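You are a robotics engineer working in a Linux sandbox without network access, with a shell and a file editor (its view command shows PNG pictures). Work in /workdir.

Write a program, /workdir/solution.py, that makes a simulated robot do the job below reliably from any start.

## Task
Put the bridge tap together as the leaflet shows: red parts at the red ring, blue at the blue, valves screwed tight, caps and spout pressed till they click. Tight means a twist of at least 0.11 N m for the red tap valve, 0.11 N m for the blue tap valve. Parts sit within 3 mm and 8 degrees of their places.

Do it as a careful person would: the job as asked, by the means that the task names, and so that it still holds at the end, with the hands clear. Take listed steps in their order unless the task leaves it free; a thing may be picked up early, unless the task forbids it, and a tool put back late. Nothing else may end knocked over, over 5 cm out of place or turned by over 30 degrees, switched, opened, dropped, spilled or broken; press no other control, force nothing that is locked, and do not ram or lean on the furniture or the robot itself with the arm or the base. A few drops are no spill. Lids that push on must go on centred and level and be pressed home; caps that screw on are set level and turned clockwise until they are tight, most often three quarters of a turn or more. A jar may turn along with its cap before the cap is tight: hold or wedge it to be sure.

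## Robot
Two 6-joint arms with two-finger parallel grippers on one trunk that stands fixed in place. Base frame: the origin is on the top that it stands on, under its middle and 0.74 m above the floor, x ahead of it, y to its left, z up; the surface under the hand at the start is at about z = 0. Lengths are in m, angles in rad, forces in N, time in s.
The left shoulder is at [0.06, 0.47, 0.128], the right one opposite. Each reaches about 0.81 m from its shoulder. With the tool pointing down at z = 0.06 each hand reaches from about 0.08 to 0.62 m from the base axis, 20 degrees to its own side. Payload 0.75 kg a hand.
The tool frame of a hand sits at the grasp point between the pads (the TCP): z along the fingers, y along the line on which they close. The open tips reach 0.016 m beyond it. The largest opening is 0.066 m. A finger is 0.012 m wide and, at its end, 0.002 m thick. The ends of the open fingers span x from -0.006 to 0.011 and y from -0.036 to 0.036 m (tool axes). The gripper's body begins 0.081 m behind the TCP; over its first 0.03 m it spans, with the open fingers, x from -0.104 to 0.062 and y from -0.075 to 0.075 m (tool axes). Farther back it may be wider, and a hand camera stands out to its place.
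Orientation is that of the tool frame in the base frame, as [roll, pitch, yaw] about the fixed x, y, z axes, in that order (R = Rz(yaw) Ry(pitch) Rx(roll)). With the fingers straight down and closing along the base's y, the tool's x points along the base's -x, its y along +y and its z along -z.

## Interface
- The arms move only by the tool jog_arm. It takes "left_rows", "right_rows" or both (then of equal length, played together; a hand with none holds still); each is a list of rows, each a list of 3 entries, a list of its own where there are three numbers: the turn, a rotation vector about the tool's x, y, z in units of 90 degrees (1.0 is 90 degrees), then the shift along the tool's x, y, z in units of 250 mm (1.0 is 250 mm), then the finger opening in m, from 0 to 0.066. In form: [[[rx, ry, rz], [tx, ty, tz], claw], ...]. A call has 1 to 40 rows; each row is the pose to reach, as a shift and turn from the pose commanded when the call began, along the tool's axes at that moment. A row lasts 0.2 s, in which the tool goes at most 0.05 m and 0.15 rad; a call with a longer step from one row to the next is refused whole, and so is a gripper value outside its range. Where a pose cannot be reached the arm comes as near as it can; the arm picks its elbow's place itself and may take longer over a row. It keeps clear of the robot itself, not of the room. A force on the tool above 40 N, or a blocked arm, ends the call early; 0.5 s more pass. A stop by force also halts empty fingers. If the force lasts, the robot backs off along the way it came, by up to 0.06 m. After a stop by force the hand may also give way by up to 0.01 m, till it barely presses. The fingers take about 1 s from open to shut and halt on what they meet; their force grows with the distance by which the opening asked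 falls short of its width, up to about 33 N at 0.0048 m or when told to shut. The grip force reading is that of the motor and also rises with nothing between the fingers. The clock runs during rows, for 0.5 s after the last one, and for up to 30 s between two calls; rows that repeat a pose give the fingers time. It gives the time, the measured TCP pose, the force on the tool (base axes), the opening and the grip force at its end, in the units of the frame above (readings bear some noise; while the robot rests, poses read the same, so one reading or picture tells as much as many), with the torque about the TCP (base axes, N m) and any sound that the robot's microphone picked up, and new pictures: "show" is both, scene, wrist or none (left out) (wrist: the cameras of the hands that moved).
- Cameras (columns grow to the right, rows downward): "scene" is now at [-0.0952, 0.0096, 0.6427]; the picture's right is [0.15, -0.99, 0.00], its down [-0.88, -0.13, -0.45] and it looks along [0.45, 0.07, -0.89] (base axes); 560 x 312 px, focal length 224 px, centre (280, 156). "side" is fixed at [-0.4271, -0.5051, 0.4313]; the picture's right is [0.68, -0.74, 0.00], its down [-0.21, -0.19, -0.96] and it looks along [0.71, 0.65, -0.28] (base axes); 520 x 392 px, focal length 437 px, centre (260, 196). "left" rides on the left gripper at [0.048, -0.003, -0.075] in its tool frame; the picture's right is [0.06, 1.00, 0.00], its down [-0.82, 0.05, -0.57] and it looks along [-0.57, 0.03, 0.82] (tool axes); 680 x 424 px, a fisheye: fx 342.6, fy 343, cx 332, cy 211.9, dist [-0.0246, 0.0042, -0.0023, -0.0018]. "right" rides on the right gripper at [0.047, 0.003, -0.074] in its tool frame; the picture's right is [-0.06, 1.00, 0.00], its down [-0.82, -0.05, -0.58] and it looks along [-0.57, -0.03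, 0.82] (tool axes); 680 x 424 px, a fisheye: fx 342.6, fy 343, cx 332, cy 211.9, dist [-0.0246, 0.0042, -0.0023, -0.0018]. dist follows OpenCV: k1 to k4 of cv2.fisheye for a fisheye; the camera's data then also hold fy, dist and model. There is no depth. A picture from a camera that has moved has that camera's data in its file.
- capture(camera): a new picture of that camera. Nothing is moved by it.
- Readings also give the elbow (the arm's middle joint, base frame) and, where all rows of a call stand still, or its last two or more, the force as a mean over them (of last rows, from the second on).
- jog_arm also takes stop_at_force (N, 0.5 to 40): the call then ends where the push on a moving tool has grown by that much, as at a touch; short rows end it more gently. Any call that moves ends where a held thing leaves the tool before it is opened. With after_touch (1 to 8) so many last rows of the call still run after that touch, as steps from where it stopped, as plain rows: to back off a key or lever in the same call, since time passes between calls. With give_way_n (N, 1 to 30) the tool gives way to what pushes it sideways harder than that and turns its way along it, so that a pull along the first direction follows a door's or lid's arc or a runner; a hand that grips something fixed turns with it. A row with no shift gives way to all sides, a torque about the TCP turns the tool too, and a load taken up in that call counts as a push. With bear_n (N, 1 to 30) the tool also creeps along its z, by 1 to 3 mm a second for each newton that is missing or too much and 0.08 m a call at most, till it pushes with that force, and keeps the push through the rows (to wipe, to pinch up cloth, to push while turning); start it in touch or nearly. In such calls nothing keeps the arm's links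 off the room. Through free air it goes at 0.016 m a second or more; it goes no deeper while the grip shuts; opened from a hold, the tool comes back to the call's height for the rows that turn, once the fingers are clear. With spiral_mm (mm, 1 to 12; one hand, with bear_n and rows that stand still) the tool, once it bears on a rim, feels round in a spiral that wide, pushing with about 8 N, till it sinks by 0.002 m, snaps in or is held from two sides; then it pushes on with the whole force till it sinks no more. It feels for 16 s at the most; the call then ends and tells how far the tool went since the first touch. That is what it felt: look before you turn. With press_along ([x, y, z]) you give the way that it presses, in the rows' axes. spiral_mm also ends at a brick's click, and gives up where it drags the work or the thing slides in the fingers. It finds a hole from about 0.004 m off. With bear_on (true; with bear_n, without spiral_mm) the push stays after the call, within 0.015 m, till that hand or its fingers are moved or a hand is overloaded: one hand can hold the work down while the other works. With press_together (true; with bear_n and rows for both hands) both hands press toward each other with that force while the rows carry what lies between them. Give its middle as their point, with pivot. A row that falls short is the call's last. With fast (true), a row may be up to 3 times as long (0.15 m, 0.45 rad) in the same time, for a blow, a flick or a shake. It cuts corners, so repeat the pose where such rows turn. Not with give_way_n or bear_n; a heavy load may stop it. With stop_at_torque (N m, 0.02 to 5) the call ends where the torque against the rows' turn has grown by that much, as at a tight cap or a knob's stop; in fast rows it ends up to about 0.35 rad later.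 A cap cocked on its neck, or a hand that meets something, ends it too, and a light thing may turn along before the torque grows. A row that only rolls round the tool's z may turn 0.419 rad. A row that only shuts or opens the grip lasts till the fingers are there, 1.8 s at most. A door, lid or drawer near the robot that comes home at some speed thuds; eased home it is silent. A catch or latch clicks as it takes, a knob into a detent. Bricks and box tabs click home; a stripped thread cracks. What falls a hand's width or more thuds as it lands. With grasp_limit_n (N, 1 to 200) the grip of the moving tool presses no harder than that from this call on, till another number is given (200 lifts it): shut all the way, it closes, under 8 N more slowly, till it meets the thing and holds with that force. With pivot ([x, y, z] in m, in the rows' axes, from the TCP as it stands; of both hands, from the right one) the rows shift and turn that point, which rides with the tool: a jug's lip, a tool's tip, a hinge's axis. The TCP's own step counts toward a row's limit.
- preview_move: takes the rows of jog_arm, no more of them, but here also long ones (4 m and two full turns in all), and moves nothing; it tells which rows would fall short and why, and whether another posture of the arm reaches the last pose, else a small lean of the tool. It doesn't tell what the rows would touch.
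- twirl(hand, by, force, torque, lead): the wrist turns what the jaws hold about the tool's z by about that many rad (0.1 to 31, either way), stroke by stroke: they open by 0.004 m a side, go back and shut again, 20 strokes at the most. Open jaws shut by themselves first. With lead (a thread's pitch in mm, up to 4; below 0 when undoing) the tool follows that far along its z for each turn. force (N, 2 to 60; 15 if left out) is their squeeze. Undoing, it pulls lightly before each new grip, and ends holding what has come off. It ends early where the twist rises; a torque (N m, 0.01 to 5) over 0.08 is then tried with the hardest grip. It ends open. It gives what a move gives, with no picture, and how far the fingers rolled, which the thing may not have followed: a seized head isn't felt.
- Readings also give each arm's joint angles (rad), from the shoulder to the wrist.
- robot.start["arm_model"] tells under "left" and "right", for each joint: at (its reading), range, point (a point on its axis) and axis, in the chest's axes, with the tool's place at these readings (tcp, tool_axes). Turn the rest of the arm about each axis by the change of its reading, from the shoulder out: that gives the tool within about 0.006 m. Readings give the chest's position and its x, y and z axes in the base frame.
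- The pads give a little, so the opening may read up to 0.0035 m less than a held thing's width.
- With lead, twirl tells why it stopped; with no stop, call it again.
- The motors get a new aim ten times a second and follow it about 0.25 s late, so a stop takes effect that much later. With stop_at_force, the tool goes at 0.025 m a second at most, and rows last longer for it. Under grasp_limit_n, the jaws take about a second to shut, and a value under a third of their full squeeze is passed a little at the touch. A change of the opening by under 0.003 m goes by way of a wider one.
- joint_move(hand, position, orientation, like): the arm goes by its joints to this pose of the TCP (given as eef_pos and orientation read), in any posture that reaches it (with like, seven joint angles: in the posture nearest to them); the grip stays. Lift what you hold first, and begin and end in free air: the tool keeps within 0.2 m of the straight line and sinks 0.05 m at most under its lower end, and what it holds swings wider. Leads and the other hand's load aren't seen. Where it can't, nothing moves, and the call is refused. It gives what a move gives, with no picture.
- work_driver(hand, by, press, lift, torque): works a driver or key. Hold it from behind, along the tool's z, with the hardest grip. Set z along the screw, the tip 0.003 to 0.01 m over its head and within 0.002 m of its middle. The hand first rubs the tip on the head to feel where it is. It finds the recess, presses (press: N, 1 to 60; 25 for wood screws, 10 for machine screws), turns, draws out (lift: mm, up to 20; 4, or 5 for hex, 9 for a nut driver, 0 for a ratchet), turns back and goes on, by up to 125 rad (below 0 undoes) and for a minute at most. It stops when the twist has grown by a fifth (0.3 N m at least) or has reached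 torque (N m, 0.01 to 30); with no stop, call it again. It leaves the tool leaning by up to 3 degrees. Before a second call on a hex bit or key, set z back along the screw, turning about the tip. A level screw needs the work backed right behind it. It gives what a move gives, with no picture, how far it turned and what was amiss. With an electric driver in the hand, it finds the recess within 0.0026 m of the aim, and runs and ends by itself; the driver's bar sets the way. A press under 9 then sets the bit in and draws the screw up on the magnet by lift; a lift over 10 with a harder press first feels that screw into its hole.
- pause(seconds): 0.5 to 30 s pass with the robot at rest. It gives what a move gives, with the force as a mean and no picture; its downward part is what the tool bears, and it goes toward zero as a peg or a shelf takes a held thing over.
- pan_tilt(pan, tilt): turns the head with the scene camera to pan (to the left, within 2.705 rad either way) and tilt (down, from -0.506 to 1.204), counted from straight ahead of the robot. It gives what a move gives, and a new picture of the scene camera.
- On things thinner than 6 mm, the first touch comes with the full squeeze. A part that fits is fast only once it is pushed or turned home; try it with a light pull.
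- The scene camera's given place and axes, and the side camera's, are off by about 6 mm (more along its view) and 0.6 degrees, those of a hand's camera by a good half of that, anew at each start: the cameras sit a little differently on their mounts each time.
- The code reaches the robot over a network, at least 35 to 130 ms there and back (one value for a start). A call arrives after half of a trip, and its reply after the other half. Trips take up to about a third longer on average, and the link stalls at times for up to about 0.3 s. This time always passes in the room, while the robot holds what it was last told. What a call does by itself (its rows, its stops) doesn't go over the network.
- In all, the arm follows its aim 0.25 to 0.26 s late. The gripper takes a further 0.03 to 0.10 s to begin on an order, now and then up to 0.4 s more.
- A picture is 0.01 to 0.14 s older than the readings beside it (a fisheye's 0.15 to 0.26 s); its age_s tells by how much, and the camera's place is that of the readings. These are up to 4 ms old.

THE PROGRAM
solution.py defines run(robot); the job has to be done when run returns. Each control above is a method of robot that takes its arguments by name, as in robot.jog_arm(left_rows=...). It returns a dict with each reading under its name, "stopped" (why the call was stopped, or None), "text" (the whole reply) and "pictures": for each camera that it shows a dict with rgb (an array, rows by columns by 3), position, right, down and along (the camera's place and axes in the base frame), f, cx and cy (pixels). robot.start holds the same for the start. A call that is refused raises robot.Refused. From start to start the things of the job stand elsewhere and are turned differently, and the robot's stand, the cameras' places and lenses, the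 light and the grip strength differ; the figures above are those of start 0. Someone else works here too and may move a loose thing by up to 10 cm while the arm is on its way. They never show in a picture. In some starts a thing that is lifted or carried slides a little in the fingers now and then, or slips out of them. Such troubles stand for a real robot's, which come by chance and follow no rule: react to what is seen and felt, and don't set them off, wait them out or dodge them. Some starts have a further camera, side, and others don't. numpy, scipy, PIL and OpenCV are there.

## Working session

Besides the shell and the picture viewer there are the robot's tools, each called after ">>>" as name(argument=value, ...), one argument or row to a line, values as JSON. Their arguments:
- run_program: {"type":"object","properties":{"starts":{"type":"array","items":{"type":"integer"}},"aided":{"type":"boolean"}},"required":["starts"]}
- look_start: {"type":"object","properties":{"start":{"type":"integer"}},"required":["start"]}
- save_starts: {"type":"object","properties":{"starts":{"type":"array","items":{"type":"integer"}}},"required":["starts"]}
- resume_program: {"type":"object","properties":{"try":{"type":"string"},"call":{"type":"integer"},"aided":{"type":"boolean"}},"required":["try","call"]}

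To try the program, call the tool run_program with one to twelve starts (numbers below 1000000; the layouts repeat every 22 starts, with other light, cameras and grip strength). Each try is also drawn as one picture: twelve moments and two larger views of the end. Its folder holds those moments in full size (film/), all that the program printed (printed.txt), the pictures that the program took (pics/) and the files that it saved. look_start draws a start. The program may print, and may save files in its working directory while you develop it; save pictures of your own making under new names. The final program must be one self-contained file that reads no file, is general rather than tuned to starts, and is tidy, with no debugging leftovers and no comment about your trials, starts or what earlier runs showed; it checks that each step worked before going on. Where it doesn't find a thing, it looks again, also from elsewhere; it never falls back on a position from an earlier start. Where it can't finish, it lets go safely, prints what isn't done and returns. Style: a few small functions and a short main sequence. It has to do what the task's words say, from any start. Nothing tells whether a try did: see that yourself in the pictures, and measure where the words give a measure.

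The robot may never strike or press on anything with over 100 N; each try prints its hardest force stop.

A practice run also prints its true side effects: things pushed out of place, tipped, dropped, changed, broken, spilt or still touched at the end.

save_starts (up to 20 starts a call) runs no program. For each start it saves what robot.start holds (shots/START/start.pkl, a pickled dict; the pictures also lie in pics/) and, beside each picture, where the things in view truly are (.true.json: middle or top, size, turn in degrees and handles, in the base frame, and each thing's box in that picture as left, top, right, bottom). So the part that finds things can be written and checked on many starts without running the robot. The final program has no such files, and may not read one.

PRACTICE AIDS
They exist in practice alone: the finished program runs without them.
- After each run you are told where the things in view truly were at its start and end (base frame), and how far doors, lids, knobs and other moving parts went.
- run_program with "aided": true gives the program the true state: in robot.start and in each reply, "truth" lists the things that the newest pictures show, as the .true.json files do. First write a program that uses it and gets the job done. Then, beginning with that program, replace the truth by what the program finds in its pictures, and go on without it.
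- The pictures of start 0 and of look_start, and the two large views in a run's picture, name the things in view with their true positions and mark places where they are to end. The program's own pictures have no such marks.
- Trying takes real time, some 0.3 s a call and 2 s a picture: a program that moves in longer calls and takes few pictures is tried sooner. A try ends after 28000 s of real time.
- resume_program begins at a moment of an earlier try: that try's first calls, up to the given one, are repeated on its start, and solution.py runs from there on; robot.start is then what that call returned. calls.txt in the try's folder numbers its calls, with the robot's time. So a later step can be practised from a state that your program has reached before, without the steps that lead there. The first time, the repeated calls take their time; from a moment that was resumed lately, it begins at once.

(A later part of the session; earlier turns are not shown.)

```bash
cd /workdir; ls; ls src tools dev; wc -l src/*; ls runs 2>/dev/null | tail -20
```

```text
__pycache__
dev
old
pics
runs
shots
solution.py
src
start0
tools
v
dev:
aid.py
base.py
e1.py
e10.py
e2.py
e3.py
e4.py
e5.py
e6.py
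e7.py
e8.py
e9.py
mech.py
rec.py
rec2.py
res.py
x21.py
x22.py
x24.py

src:
10_geometry.py
20_shapes.py
22_models.py
30_view.py
35_search.py
40_arm.py
50_bench.py
60_survey.py
70_work.py

tools:
a1.py
a10.py
a2.py
a3.py
a4.py
a5.py
a6.py
a7.py
a8.py
a9.py
ak.py
b1.py
b2.py
b3.py
build.sh
c1.py
c2.py
c3.py
c4.py
c5.py
c6.py
cam.py
d1.py
d2.py
d3.py
ed.py
f1.py
f2.py
f3.py
f4.py
f5.py
f6.py
f7.py
f8.py
fit.py
fits.py
g1.py
g2.py
j.py
k1.py
k2.py
k3.py
k4.py
k5.py
kin.py
lay.py
lib.py
m1.py
mont.py
o.sh
p1.py
peck.py
pics.py
q1.py
r1.py
r2.py
r3.py
r4.py
s1.py
s2.py
s3.py
s4.py
s5.py
s6.py
s7.py
s8.py
sm.py
t1.py
truth.py
  105 src/10_geometry.py
   75 src/20_shapes.py
  109 src/22_models.py
  182 src/30_view.py
  140 src/35_search.py
  181 src/40_arm.py
  148 src/50_bench.py
  138 src/60_survey.py
  379 src/70_work.py
 1457 total
022_start53
022_start57
022_start59
022_start60
022_start63
023_start44
023_start45
023_start47
023_start64
024_start64
025_start64
026_start44
027_start75
027_start81
027_start82
027_start85
028_start80
028_start82
028_start83
028_start85
```

```bash
cd /workdir; cat src/10_* src/20_* src/22_*
```

```text
import contextlib
import dataclasses
import functools
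import itertools

import cv2
import numpy as np
from scipy import ndimage
from scipy.spatial import KDTree
from scipy.spatial.transform import Rotation

MM = 1e-3
DEG = np.pi / 180
UP = np.array([0.0, 0.0, 1.0])


class Trouble(Exception):
    """A step did not work out."""


# ---------------------------------------------------------------- poses (4 x 4 matrices)

def frame(place=(0, 0, 0), turn=(0, 0, 0)):
    """The pose with this origin and rotation vector; takes stacks as well."""
    place, turn = np.broadcast_arrays(np.asarray(place, float), np.asarray(turn, float))
    pose = np.zeros(place.shape[:-1] + (4, 4))
    pose[..., :3, :3] = Rotation.from_rotvec(turn.reshape(-1, 3).copy()).as_matrix().reshape(place.shape + (3,))
    pose[..., :3, 3], pose[..., 3, 3] = place, 1
    return pose


def about(axis, angle):
    return frame(turn=np.multiply.outer(angle, np.eye(3)["xyz".index(axis)]))


def inverse(pose):
    return np.linalg.inv(pose)


def origin(pose):
    return pose[..., :3, 3]


def apply(pose, points):
    """Any points through one pose, or a list of points through each of a stack of poses."""
    return np.asarray(points) @ pose[..., :3, :3].swapaxes(-1, -2) + (origin(pose) if pose.ndim == 2 else pose[..., None, :3, 3])


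def nudged(pose, change, pivot=None):
    """The pose shifted by change[:3] and turned by change[3:], in its own axes or the pivot's."""
    step = frame(change[..., :3], change[..., 3:])
    return pose @ step if pivot is None else pivot @ step @ inverse(pivot) @ pose


def difference(pose, other):
    """The change that nudges other onto pose."""
    step = inverse(other) @ pose
    return np.concatenate([origin(step), Rotation.from_matrix(step[..., :3, :3]).as_rotvec()], -1)


def raised(pose, height):
    return frame(np.multiply.outer(height, UP)) @ pose


def backed(pose, distance):
    return pose @ frame(np.multiply.outer(distance, -UP))


def dot(vectors, others):
    return np.einsum("...i,...i", vectors, others)


def length(vectors):
    return np.sqrt(dot(vectors, vectors))


def unit(vectors):
    return vectors / (length(vectors)[..., None] + 1e-12)


def bearing(vector):
    return np.arctan2(vector[..., 1], vector[..., 0])


def lean(pose):
    """The angle between a pose's z axis and the vertical."""
    return np.arccos(np.clip(pose[..., 2, 2], -1, 1))


def wrapped(angle, period=2 * np.pi):
    return (angle + period / 2) % period - period / 2


def circle(count):
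    return np.arange(count) * 2 * np.pi / count


def products(*stacks):
    """Every chain of one pose from each stack."""
    return functools.reduce(lambda a, b: (a.reshape(-1, 1, 4, 4) @ b).reshape(-1, 4, 4), stacks)


def pointing(place, heading, tilt=0.0):
    """The tool at a place, fingers down and then raised by tilt toward the heading; one pose for each combination."""
    return products(frame(place), about("z", heading), about("y", np.pi - np.asarray(tilt)))


# ---------------------------------------------------------------- shapes of the things (mm)

class Tube:
    """A surface through a run of rings, each given by its pose and radius; weight is how much its contour counts, seen end on."""

    def __init__(self, poses, radii, weight=1.0):
        self.poses, self.radii, self.weight = poses, radii, weight
        spokes = about("z", np.linspace(0, 2 * np.pi, 41))[:, :3, 0]
        self.grid = origin(poses)[:, None] + radii[:, None, None] * np.einsum("kij,nj->kni", poses[:, :3, :3], spokes)
        self.normals = np.cross(self.grid[1:, 1:] - self.grid[:-1, :-1], self.grid[1:, :-1] - self.grid[:-1, 1:])
        course = unit(np.diff(self.grid[:, 0], axis=0))
        self.sharp = dot(course[1:], course[:-1]) < 0.75

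    def moved(self, pose):
        return Tube(pose @ self.poses, self.radii, self.weight)

    def outline(self, eye):
        """The mesh's edges that are silhouettes or creases from there."""
        grid = self.grid
        front = dot(eye - grid[1:, 1:], self.normals) > 0
        along = front != np.roll(front, 1, axis=1)
        around = (front[1:] != front[:-1]) | (front[1:] & self.sharp[:, None])
        return np.concatenate([np.stack([grid[:-1, :-1], grid[1:, :-1]], 2)[along],
                               np.stack([grid[1:-1, :-1], grid[1:-1, 1:]], 2)[around]])


class Shape:
    """Tubes, and boxes given by two corners."""

    def __init__(self, tubes, boxes=()):
        self.tubes, self.boxes = tubes, boxes
        self.discs = np.concatenate([tube.poses for tube in tubes])
        self.radii = np.concatenate([tube.radii for tube in tubes])
        rims = [MM * polyline([(a, b, z), (x, b, z), (x, y, z), (a, y, z), (a, b, z)], 15) for (a, b, _), (x, y, z) in boxes]
        self.edges = np.reshape([edge for rim in rims for edge in zip(rim, rim[1:])], (-1, 2, 3))
        self.cloud = np.concatenate([tube.grid[:, :-1:3].reshape(-1, 3) for tube in tubes]
                                    + [MM * lattice(low, high, 5) for low, high in boxes if high[2] > low[2]] + rims)
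        self.middle, self.size = (self.cloud.max(0) + self.cloud.min(0)) / 2, np.ptp(self.cloud, axis=0).max()

    def outline(self, eye):
        """Evenly spread points on the contours that show from there, and their directions."""
        pieces = [tube.outline(eye) for tube in self.tubes] + [self.edges]
        weights = [tube.weight ** abs(unit(apply(inverse(tube.poses[0]), eye))[2]) for tube in self.tubes] + [0.5]
        weights = np.repeat(weights, [len(piece) for piece in pieces])
        first, last = np.concatenate(pieces).transpose(1, 0, 2)
        run = np.r_[0, np.cumsum(weights * length(unit(last - eye) - unit(first - eye)))]
        count = int(np.clip(run[-1] / 0.008, 80, 450))
        share, index = np.modf(np.interp((np.arange(count) + 0.5) * run[-1] / count, run, np.arange(len(run))))
        course = (last - first)[index.astype(int)]
        points = first[index.astype(int)] + share[:, None] * course
        rays, axes, gaps = unit(eye - points), self.discs[:, :3, 2], origin(self.discs) - points[:, None]
        reach = dot(gaps, axes) / (rays @ axes.T + 1e-9)
        hidden = ((reach > MM) & (length(rays[:, None] * reach[..., None] - gaps) < self.radii - 0.2 * MM)).any(1)
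        return points[~hidden], unit(course[~hidden])


def polyline(corners, step):
    """Points along the corners, at most a step apart."""
    corners = np.asarray(corners, float)
    legs = [np.linspace(a, b, int(length(b - a) / step) + 1, endpoint=False) for a, b in zip(corners, corners[1:])]
    return np.concatenate(legs + [corners[-1:]])


def lattice(low, high, step):
    """Points that fill a box, at most a step apart."""
    ticks = [np.linspace(a, b, int(np.ceil((b - a) / step)) + 1) for a, b in zip(low, high)]
    return np.array(list(itertools.product(*ticks)))


def lathe(profile, pose=np.eye(4), weight=1.0):
    """A turned piece from its (radius, height) pairs."""
    radii, heights = polyline(profile, 4).T * MM
    return Tube(pose @ frame(np.outer(heights, UP)), radii, weight)


POSTS = {"blue": frame([0.075, 0, 0.0862]), "red": frame([-0.075, 0, 0.0862])}
SOCKET = frame([0, 0, 0.0942])
BODY = Shape([lathe([(27.3, -43), (27.3, -40.7), (20, -36)], post, 0.6) for post in POSTS.values()]
             + [lathe([(19, -36), (19, -10)], post, 0) for post in POSTS.values()]
             + [lathe([(20.1, -10), (20.1, 0), (10.3, 0), (10.3, -1)], post) for post in POSTS.values()]
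             + [lathe([(16, -2), (16, 0), (9.35, 0), (9.35, -1)], SOCKET), lathe([(16, -40), (16, -2)], SOCKET, 0),
                lathe([(10, -60), (10, 60)], frame([0, 0, 0.063], [0, np.pi / 2, 0]), 0)],
             [((-135, -80, 0), (135, 80, 38.8))])
RING = Shape([lathe([(20, -20), (20, -8)])])
BOARD = Shape([lathe([(11, 41), (10.5, 41), (10.5, 40)], frame([x, 0.085, 0])) for x in (-0.045, 0.045)]
              + [lathe([(3, 9), (3, 24), (0, 24)], frame([x, -0.085, 0])) for x in (-0.05, 0.05)],
              [((-125, -150, 9), (125, 150, 9)), ((-90, 60, 9), (90, 110, 41))])
VALVE = Shape([lathe([(0, 0), (6.5, 0), (8.3, 2), (8.4, 12)]), lathe([(8.4, 12), (8.4, 19), (9.8, 20), (9.8, 28)]),
               lathe([(9.8, 28), (12, 28), (12, 40), (11, 40)], weight=0),
               lathe([(11, 40), (10.7, 40), (10.7, 48), (9.8, 50), (8, 51), (3.9, 51)]),
               lathe([(4, 51), (4, 80), (3.6, 81.3), (2.8, 82), (0, 82)])])
SHROUD = Shape([lathe([(13.7, 1), (13.7, 0), (19, 0), (18.5, 17), (16.5, 22), (12, 25), (8, 26)]),
                lathe([(8, 26), (4.7, 26), (4.7, 25)], weight=5), lathe([(4.7, 26), (0, 26)]), lathe([(0, 0), (13.7, 0)])])
HEAD = Shape([lathe([(4.4, 1), (4.4, 0), (10, 0), (11.2, 3), (10.5, 16), (8.8, 20), (4.4, 20), (4.4, 19)]),
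              lathe([(0, 0), (4.4, 0)]), lathe([(4.4, 20), (0, 20)])]
             + [lathe([(3.2, 11), (3, 18), (4.9, 25), (4.6, 27), (3, 29), (0, 29)],
                      about("z", turn) @ frame([0, 0, 0.013], [0, np.pi / 2, 0])) for turn in circle(4) + np.pi / 4])
CAP = Shape([lathe([(4.2, 1), (4.2, 0), (9.6, 0), (9.6, 10.5), (8.4, 13.3), (5, 15), (0, 15.5)]), lathe([(0, 0), (4.2, 0)])])
ARCH = frame([0, -0.055, 0.112]) @ about("x", np.linspace(0, np.pi, 40)) @ frame([0, 0.055, 0])
SPOUT = Shape([lathe([(0, 0), (7, 0), (8.5, 1.5), (8.5, 25), (14, 25), (14, 37), (9, 42)], weight=2), lathe([(9, 42), (9, 112)]),
               Tube(ARCH, np.full(len(ARCH), 0.009)), lathe([(9, 0), (9, 7), (10.5, 7), (10.5, 26), (0, 26)], ARCH[-1])])
STAND = Shape([lathe([(10, 25), (9.5, 25), (9.5, 24)])],
              [((-165, -245, -5), (85, 55, -5)), ((-20, -20, -5), (20, 20, 25)), ((-12, -122, -5), (12, -98, 86))])
SPOUT_ON_STAND = Shape(SPOUT.tubes, STAND.boxes)

FINGER_EDGES = MM * np.array([[(14.3, 15.3, -15.7), (7.3, 1.2, 18.1)], [(7.3, 0.1, 16.0), (-1.3, 0.1, 15.9)],
                              [(-2.0, 0.1, 15.7), (-24.1, 6.2, -45.1)], [(6.8, 3.8, -26.1), (8.5, 7.0, -40.9)],
                              [(9.7, 6.6, -43.6), (15.5, 7.1, -49.6)], [(15.5, 7.9, -55.8), (3.5, 7.6, -55.9)]])
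FINGER_COVER = MM * polyline([(-2, 0, 17), (7, 0, 19), (15, 15, -15), (19, 25, -28), (22, 45, -36), (22, 150, -36),
                              (-100, 150, -90), (-42, 10, -90), (-24, 6, -45), (-2, 0, 17)], 8)


class Fingers:
    """The edges of the open fingers, in the tool's frame."""

    def __init__(self, opening):
        self.opening = opening

    def outline(self, eye):
        counts = (14, 6, 20, 5, 5, 6)
        points = np.concatenate([np.linspace(*edge, 2 * n + 1)[1::2] for edge, n in zip(FINGER_EDGES, counts)])
        course = np.repeat(unit(FINGER_EDGES[:, 1] - FINGER_EDGES[:, 0]), counts, axis=0)
        return [np.concatenate([half, half * (1, -1, 1)]) for half in (points + (0, self.opening / 2, 0), course)]


HAND_BOXES = [((-15, -75, -98), (15, 75, -72)), ((20, -10, -88), (62, 10, -72)), ((-112, -22, -135), (-65, 22, -92)),
              ((-65, -12, -128), (-20, 12, -85)), ((-35, -30, -230), (20, 30, -110))]


def hand_cloud(opening):
    """Points all over a hand, in the tool's frame."""
    back = np.r_[0:24:4, 24:90:9]
    low, high, thick = (np.interp(back, (0, 32, 66, 88), run) for run in ((-2, -14, -26, -20), (7, 15, 26, 20), (2, 15, 27, 35)))
    corners = itertools.product((low, (low + high) / 2, high), (back / 10, thick))
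    finger = MM * np.concatenate([np.c_[x, y, 16 - back] for x, y in corners]) + (0, opening / 2, 0)
    return np.concatenate([finger, finger * (1, -1, 1)] + [MM * lattice(*box, 24) for box in HAND_BOXES])


class Kind:
    """A kind of part: how it may lie, how it is held and how it goes on. Measures are given in mm and degrees.

    It is held across the z axis of the pose hold, where it has that width, with the fingertips reaching past by bite. Its
    foot goes to the height seat; higher by entry it meets what it goes on, and higher by lift it is well clear.
    """

    def __init__(self, name, shape, tips, width, hold, seat, entry, lift, turns=24, bite=4, coloured=False, clicks=False):
        self.name, self.shape, self.coloured, self.clicks = name, shape, coloured, clicks
        self.width, self.opening, self.entry, self.lift = MM * np.array([width, width + 18, entry, lift])
        self.tips = DEG * np.array(tips)
        self.seats = level(seat) @ about("z", circle(turns) + np.pi / 4 * (turns == 4))
        grasps = pointing((0, 0, 0), circle(turns), np.arange(-30, 151, 10) * DEG)
        self.grasps = hold @ grasps @ frame(np.outer(np.sin(lean(grasps)), 0.004 * UP) - MM * np.array([2.5, 0, 16 - bite]))
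        self.tilts = np.pi - lean(self.grasps)


def level(height):
    return frame(MM * height * UP)


BALANCE = ARCH[16]  # right over the spout's centre of mass: held anywhere else, its weight turns it between the pads
VALVES = Kind("valve", VALVE, tips=(0, 90), width=22.5, hold=level(37), seat=-22, entry=22, lift=42, coloured=True)
SHROUDS = Kind("shroud", SHROUD, tips=(0, 25, 90, 180), width=38, hold=level(12), seat=0, entry=30, lift=68)
HEADS = Kind("cross head", HEAD, tips=(0, 28, 180), width=25, hold=level(10), seat=26, entry=28, lift=42, turns=4)
CAPS = Kind("cap", CAP, tips=(0, 90, 137, 180), width=19, hold=level(8.5), seat=46, entry=8, lift=23, coloured=True, clicks=True)
SPOUTS = Kind("spout", SPOUT, tips=(0, -90, 90), width=16, hold=BALANCE, seat=-25, entry=25, lift=50, bite=12, clicks=True)
KINDS = (VALVES, SHROUDS, HEADS, CAPS, SPOUTS)


@dataclasses.dataclass(eq=False)
class Part:
    kind: Kind
    colour: str
    pose: np.ndarray
    fast: bool = False

    @property
    def middle(self):
        return apply(self.pose, self.kind.shape.middle)

    @property
    def cloud(self):
        return apply(self.pose, self.kind.shape.cloud)
```

```bash
cd /workdir; cat src/30_* src/35_*
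```

```text
# ---------------------------------------------------------------- pictures

SEEN = 0.3  # the least quality of a fit that shows a part to be there


def camera_pose(picture):
    axes = np.transpose([picture["right"], picture["down"], picture["along"]])
    return frame(picture["position"], Rotation.from_matrix(axes).as_rotvec())


def sample(image, pixels, method=cv2.INTER_LINEAR):
    pixels = np.asarray(pixels, np.float32)
    values = cv2.remap(image, pixels.reshape(-1, pixels.shape[-2], 2), None, method)
    return values.reshape(pixels.shape[:-1] + image.shape[2:])


class View:
    """A picture, the pose of its camera, its edges and the part of it that nothing hides."""

    def __init__(self, picture, pose):
        self.lens, self.pose, self.blurred = picture, pose, {}
        self.play = 1.5  # pixels by which the pose may be off
        self.focus = np.float32([picture["f"], picture.get("fy", picture["f"])])
        self.centre = np.float32([picture["cx"], picture["cy"]])
        rgb = np.asarray(picture["rgb"], np.float32)
        self.rgb = rgb / max(np.percentile(rgb.mean(2), 70), 1)
        light = np.log(cv2.GaussianBlur(self.rgb, (0, 0), 0.7).mean(2) + 0.5)
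        colour = np.log(cv2.GaussianBlur(self.rgb, (0, 0), 1.2) + 0.25)
        self.features = np.dstack([1.5 * light, 4 * (colour[..., 0] - colour[..., 1]), 3 * (colour[..., 1] - colour[..., 2])])
        self.slopes = [cv2.Sobel(self.features, -1, *order, scale=1 / 8) for order in ((1, 0), (0, 1))]
        self.free = np.pad(np.ones(np.array(light.shape) - 6, np.float32), 3)
        self.grid = np.dstack(np.indices(light.shape)[::-1])
        if "dist" in picture:
            self.free *= length(self.grid - self.centre) < picture["f"]

    def widening(self, angle):
        return np.polyval(np.float32([*self.lens["dist"][::-1], 1]), np.minimum(angle, 1.3) ** 2)

    def pixels(self, points):
        x, y, z = np.float32(np.tensordot(self.pose[:3, :3], points - origin(self.pose), (0, -1)))
        aside = np.sqrt(x * x + y * y) + 1e-9
        angle = np.arctan2(aside, z)
        scale = (angle * self.widening(angle) if "dist" in self.lens else np.tan(np.minimum(angle, 1.5))) / aside
        return np.stack([centre + focus * scale * part for centre, focus, part in zip(self.centre, self.focus, (x, y))], -1)

    def places(self, pixels, height):
        """Where the pixels' rays meet a level plane."""
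        offsets = (np.asarray(pixels) - self.centre) / self.focus
        angle = np.arctan(length(offsets))[..., None]
        for _ in range(6 * ("dist" in self.lens)):
            angle = length(offsets)[..., None] / self.widening(angle)
        rays = np.concatenate([unit(offsets) * np.sin(angle), np.cos(angle)], -1) @ self.pose[:3, :3].T
        return origin(self.pose) + rays * (height - self.pose[2, 3]) / np.minimum(rays[..., 2:], -0.01)

    def painted(self, shape, pose):
        """A drawing of a shape with a number for each tube, odd where it would mirror the ceiling."""
        faces = []
        for index, tube in enumerate(shape.tubes):
            grid, normals = apply(pose, tube.grid), unit(tube.normals) @ pose[:3, :3].T
            pixels, sight = self.pixels(grid), (grid[1:, 1:] + grid[:-1, :-1]) / 2 - origin(self.pose)
            corners = np.stack([pixels[1:, 1:], pixels[1:, :-1], pixels[:-1, :-1], pixels[:-1, 1:]], 2)
            facing = dot(sight, normals)
            numbers = 2 * index + 2 + (sight[..., 2] > 2 * facing * normals[..., 2])
            faces += zip(length(sight)[facing < 0], numbers[facing < 0].tolist(), (16 * corners[facing < 0]).astype(np.int32))
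        drawing = np.zeros(self.free.shape, np.uint8)
        for _, number, corners in sorted(faces, key=lambda face: -face[0]):
            cv2.fillConvexPoly(drawing, corners, number, shift=4)
        return drawing

    def hide(self, drawing, margin=3):
        self.free[ndimage.binary_dilation(drawing, iterations=margin)] = 0
        self.blurred = {}

    def tints(self):
        """Masks of what is red, blue or grey beside the wood of the bench."""
        colour = np.log(cv2.GaussianBlur(self.rgb, (0, 0), self.focus[0] / 270) + 0.1)
        warmth = colour[..., :1] - colour[..., 1:]
        bench = length(self.places(self.grid, 0) - (0.25, 0, 0)) < 0.55
        redness, warmth = np.moveaxis(warmth - np.median(warmth[bench & (self.free > 0)], 0), -1, 0)
        blue = warmth < -0.72
        return {"red": redness > 0.38, "blue": blue, "grey": (warmth < -0.22) & ~ndimage.binary_dilation(blue, iterations=3)}

    def edges(self, blur):
        """The edges' strength and direction, as vectors of the doubled angle."""
        if not self.blurred:
            x, y = self.slopes
            xx, xy, yy = dot(x, x), dot(x, y), dot(y, y)
            self.blurred[0] = np.dstack([xx - yy, 2 * xy]) * (self.free / (xx + yy + 0.05 ** 2))[..., None]
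        if blur not in self.blurred:
            self.blurred[blur] = cv2.GaussianBlur(self.blurred[0], (0, 0), blur)
        return self.blurred[blur]

    def agreement(self, pixels, courses, blur):
        """How well contours through these pixels, in these directions, lie on the edges."""
        x, y = np.moveaxis(courses, -1, 0)
        return np.einsum("...ni,i...n", sample(self.edges(blur), pixels), np.array([y * y - x * x, -2 * x * y])) / x.shape[-1]

    def nearest_edges(self, pixels, normals, reach):
        """For each contour point, how far along its normal the best edge lies, and how clear it is."""
        steps = np.arange(-reach, reach + 0.1, 0.25)
        probes = pixels[:, None] + normals[:, None] * steps[:, None]
        slope = length(sum(sample(self.slopes[i], probes, cv2.INTER_CUBIC) * normals[:, i, None, None] for i in (0, 1)))
        peaks = np.pad((slope[:, 1:-1] > slope[:, :-2]) & (slope[:, 1:-1] >= slope[:, 2:]), ((0, 0), (1, 1)))
        clear = peaks * sample(self.free, probes) * slope ** 2 / (slope ** 2 + 0.04 ** 2)
        best = (clear * np.sqrt(slope) * np.exp(-(steps / reach) ** 2)).argmax(1)
        return steps[best], clear[np.arange(len(best)), best]


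class Fit:
    """The pose near a guess at which a shape's contours lie on the edges of some views.

    spread is the guess's uncertainty in mm and degrees, along the guess's axes or the pivot's. change holds how far the
    pose is off the guess in units of that, and then how far two views' pictures are shifted against each other.
    quality is the share of the visible contour that has found an edge.
    """

    def __init__(self, views, shape, guess, spread, pivot=None):
        self.views, self.shape, self.guess, self.pivot = views, shape, guess, pivot
        self.spread = np.multiply(spread, np.repeat([MM, DEG], 3))
        self.change = np.zeros(8)
        self.search()
        for reach in (4, 3, 2, 2):
            self.refine(reach)

    @property
    def pose(self):
        return nudged(self.guess, self.change[:6] * self.spread, self.pivot)

    def contour(self, view):
        """The contour's pixels, its directions, and the pixels' motion for each unit of change."""
        pose = self.pose
        points, course = self.shape.outline(origin(inverse(pose) @ view.pose))
        pixels = view.pixels(apply(pose, points))
        courses = unit(view.pixels(apply(pose, points + 1e-4 * course)) - pixels)
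        near = nudged(self.guess, (self.change[:6] + 0.01 * np.eye(6)) * self.spread, self.pivot)
        play = view.play * ((view is self.views[0]) - (view is self.views[-1])) * np.eye(2)[:, None] * np.ones(pixels.shape)
        motion = np.float32(np.r_[100 * (view.pixels(apply(near, points)) - pixels), play])
        return np.float32(pixels + np.tensordot(self.change[6:], play, 1)), courses, motion

    def search(self, count=1000):
        """Evolves a crowd of poses on ever sharper edges."""
        random = np.random.default_rng(0)
        crowd = random.normal(size=(2 * count, 8))
        pixels, _, motion = self.contour(self.views[0])
        coarsest = np.clip(np.round(min(length(pixels.std(0)), length(motion).max()) / 5), 2, 8)
        for blur in np.minimum((8, 8, 4, 4, 4, 2, 2, 2, 1, 1), coarsest):
            score = 0
            for view in self.views:
                pixels, courses, motion = self.contour(view)
                score += view.agreement(pixels + np.tensordot(np.float32(crowd - self.change), motion, 1), courses, blur)
            best = crowd[np.argsort(-score * np.exp(-0.01 * (crowd ** 2).sum(1)))[:count // 20]]
            self.change = best[0]
            a, b, c = random.choice(best, (3, count))
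            young = a + (b - c) * random.uniform(0, 0.75, (count, 1)) + random.normal(0, 0.01 * blur, (count, 8))
            crowd = np.concatenate([best, young])

    def matches(self, view, reach):
        pixels, courses, motion = self.contour(view)
        normals = courses[:, ::-1] * (1, -1)
        return dot(motion, normals).T, sample(view.free, pixels), *view.nearest_edges(pixels, normals, reach)

    def refine(self, reach):
        effect, free, gaps, clear = map(np.concatenate, zip(*(self.matches(view, reach) for view in self.views)))
        step = np.zeros(8)
        for _ in range(8):
            weights = clear / (1 + (3 * (gaps - effect @ step) / reach) ** 2)
            certainty = effect.T @ (effect * weights[:, None]) / 4 + np.eye(8)
            step = np.linalg.solve(certainty, effect.T @ (weights * gaps) / 4 - self.change)
        self.change = self.change + step
        self.doubt = np.linalg.inv(certainty)[:6, :6] * np.outer(self.spread, self.spread)
        self.quality = weights.sum() / max(free.sum(), 0.2 * len(free))


def best_fit(views, shape, guess, spread, pivot=None, slide=0.0):
    """A fit near the guess, or one farther off if that is clearly better; after a poor one it looks lower by up to slide."""
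    near = Fit(views, shape, guess, spread, pivot)
    guesses = raised(guess, -np.arange(0, slide * (near.quality < 0.42) + MM, 0.01))
    far = max((Fit(views, shape, guess, np.multiply(spread, 3), pivot) for guess in guesses), key=lambda fit: fit.quality)
    return far if far.quality > 1.18 * near.quality else near


# ---------------------------------------------------------------- finding things in pictures

@dataclasses.dataclass(eq=False)
class Spot:
    """A patch of a picture that may be a part."""
    view: View
    colour: str
    pixels: np.ndarray
    height: float = 0.02

    def at(self, height):
        return self.view.places(self.pixels.mean(0), np.expand_dims(height, -1))

    @property
    def place(self):
        return self.at(self.height)

    def shows(self, part):
        eye = origin(self.view.pose)
        return length(np.cross(part.cloud - eye, unit(self.place - eye))).min() < 0.005 + 0.01 * eye[2]


def disc(view, radius):
    return cv2.getStructuringElement(cv2.MORPH_ELLIPSE, (2 * max(int(radius * view.focus[0] / view.pose[2, 3]), 1) + 1,) * 2)


def bulky(view):
    """The mask of what is neither wood nor small enough for a part."""
    foreign = ndimage.binary_fill_holes(ndimage.binary_closing(sum(view.tints.values()), iterations=2))
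    core = cv2.morphologyEx(np.uint8(foreign), cv2.MORPH_OPEN, disc(view, 0.027))
    return (cv2.dilate(core, disc(view, 0.009)) > 0) & foreign


def shiny(view):
    """The mask of what is light and near a glint."""
    light = view.rgb.max(2)
    glints = (light > 1.35) & (cv2.morphologyEx(light, cv2.MORPH_TOPHAT, disc(view, 0.007)) > 0.45)
    return (cv2.dilate(np.uint8(glints), disc(view, 0.015)) > 0) & (light > 0.5)


def spots_in(view):
    """The small patches of red or blue that have the bench under them, and the shiny grey ones."""
    spots, large = [], bulky(view)
    for colour, mask in view.tints.items():
        grey = colour == "grey"
        mask = mask & (view.free > 0) & (shiny(view) & ~large if grey else True)
        labels, count = ndimage.label(cv2.dilate(np.uint8(mask), disc(view, 0.008 if grey else 0.003)))
        for label in range(1, count + 1):
            patch = (labels == label) & mask
            spot = Spot(view, colour, np.argwhere(patch)[:, ::-1])
            size = np.sqrt(len(spot.pixels)) * length(spot.place - origin(view.pose)) / view.focus[0]
            stands = not sample(np.uint8(large), view.pixels(spot.at([0, 0.03, 0.06]) * (1, 1, 0))).all()
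            if 0.006 < size < (0.1 if grey else 0.04) and view.rgb[patch].max() > 0.4 and stands:
                spots.append(spot)
    return spots


def scan(view, shape, turns, places):
    """For each turn the place at which the contour lies best on the picture's edges; the best poses come first."""
    found = []
    for turn in turns:
        points, course = shape.outline(apply(inverse(turn), origin(view.pose) - places.mean(0)))
        pixels, ahead = (view.pixels(apply(turn, points + step * course)[::max(len(points) // 60, 1)] + places[:, None])
                         for step in (0, MM))
        scores = view.agreement(pixels, unit(ahead - pixels), 2)
        found.append((scores.max(), frame(places[scores.argmax()]) @ turn))
    return [pose for _, pose in sorted(found, key=lambda entry: -entry[0])]


def find_fixture(view, shape, height, known):
    """The pose of a large thing that stands level anywhere before the robot; None if it is still at its known pose."""
    guesses = scan(view, shape, about("z", circle(60)), lattice((0.05, -0.45, height), (0.5, 0.55, height), 0.012))
    fit = functools.partial(Fit, [view], shape, spread=(5, 5, 5, 0.5, 0.5, 3))
    best = max(map(fit, guesses[:8]), key=lambda fit: fit.quality)
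    if known is not None:
        change = difference(best.pose, known)
        if length(change[:2]) < 0.025 and abs(wrapped(change[5], np.pi)) < 4 * DEG or best.quality < fit(known).quality - 0.02:
            return None
    return best.pose


def attitudes(shape, tip):
    """The ways in which a shape can lie tipped so far, turned about its middle."""
    spins = {HEAD: circle(24)[:6], SPOUT: circle(1 if tip else 36)}.get(shape, 0)
    return products(about("z", circle(int(1 + 23 * abs(np.sin(tip))))), about("y", tip), about("z", spins), frame(-shape.middle))


def likeness(fit, spots):
    """How well a fitted shape accounts for the colours about a spot, summed over the views."""
    total = 0
    for view, spot in zip(fit.views, spots):
        drawing = view.painted(fit.shape, fit.pose)
        near = (length(view.grid - spot.pixels.mean(0)) < 100) & (view.free > 0)
        numbers, looks = drawing[near], (view.features[near] - np.median(view.features[near], 0)) * (0.55, 1, 1)
        explained = sum((looks[numbers == n].sum(0) ** 2).sum() / (numbers == n).sum() for n in np.unique(numbers[numbers > 0]))
        total += explained * (drawing[tuple(spot.pixels.T[::-1])] > 0).mean() ** 2
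    return total * fit.quality ** 1.5 * (1.25 if lean(fit.pose) < 6 * DEG else 1)


def shows_mouth(spot):
    """Whether there is a dark hole in a coloured spot."""
    view = spot.view
    inside = cv2.fillConvexPoly(np.zeros(view.free.shape, np.uint8), cv2.convexHull(spot.pixels), 1)
    light = cv2.GaussianBlur(view.rgb, (0, 0), 1).max(2) * inside
    dark = cv2.morphologyEx(light, cv2.MORPH_BLACKHAT, disc(view, 0.007)) > 0.4 * (light + 0.1)
    return (dark & ndimage.binary_erosion(inside, iterations=3)).any()


def same_spot(spots, others, wanted):
    """A spot from each of two views that show one thing near a place, with their height set; none if there are none."""
    pairs = [(0.1, [])]
    for pair in itertools.product(spots, others):
        a, b = (spot.at(np.arange(0, 0.2, 0.002)) for spot in pair)
        best = length(a - b).argmin()
        if pair[0].colour == pair[1].colour:
            miss = 2 * length(a - b)[best] + length((a - wanted) * (1, 1, 0.4))[best]
            pairs.append((miss, [dataclasses.replace(spot, height=a[best, 2]) for spot in pair]))
    return min(pairs, key=lambda entry: entry[0])[1]


def recognise(spots):
    """The part that two spots show, or None."""
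    colour, mouth, large = spots[0].colour, any(map(shows_mouth, spots)), np.ptp(spots[0].pixels, axis=0).max() > 140
    views, fits = [spot.view for spot in spots], []
    for kind, tip in [(kind, tip) for kind in KINDS for tip in kind.tips if kind.coloured == (colour != "grey")]:
        if kind is CAPS and (tip == 0 if mouth else tip > 2) or kind is SPOUTS and not large:
            continue
        shape, turns = kind.shape, attitudes(kind.shape, tip)
        for spot in spots:
            middle = spot.at(max(spot.height - 0.005, -apply(turns[0], shape.cloud)[:, 2].min()))
            guess = scan(spot.view, shape, turns, middle + shape.size * lattice((-0.5, -0.5, 0), (0.5, 0.5, 0), 0.035))[0]
            fit = Fit(views, shape, guess, (3, 3, 4) + (6 if tip % np.pi else 3,) * 2 + (6,), guess @ frame(shape.middle))
            fits.append((likeness(fit, spots), kind, fit))
    _, kind, fit = max(fits, key=lambda entry: entry[0])
    if lean(fit.pose) < 12 * DEG and kind is not VALVES:
        fit = Fit(views, kind.shape, frame(origin(fit.pose), bearing(fit.pose[:, 0]) * UP), (2, 2, 2, 0.1, 0.1, 3))
    part = Part(kind, colour, fit.pose)
    return part if fit.quality > 0.22 and part.cloud[:, 2].min() > -0.009 else None
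```

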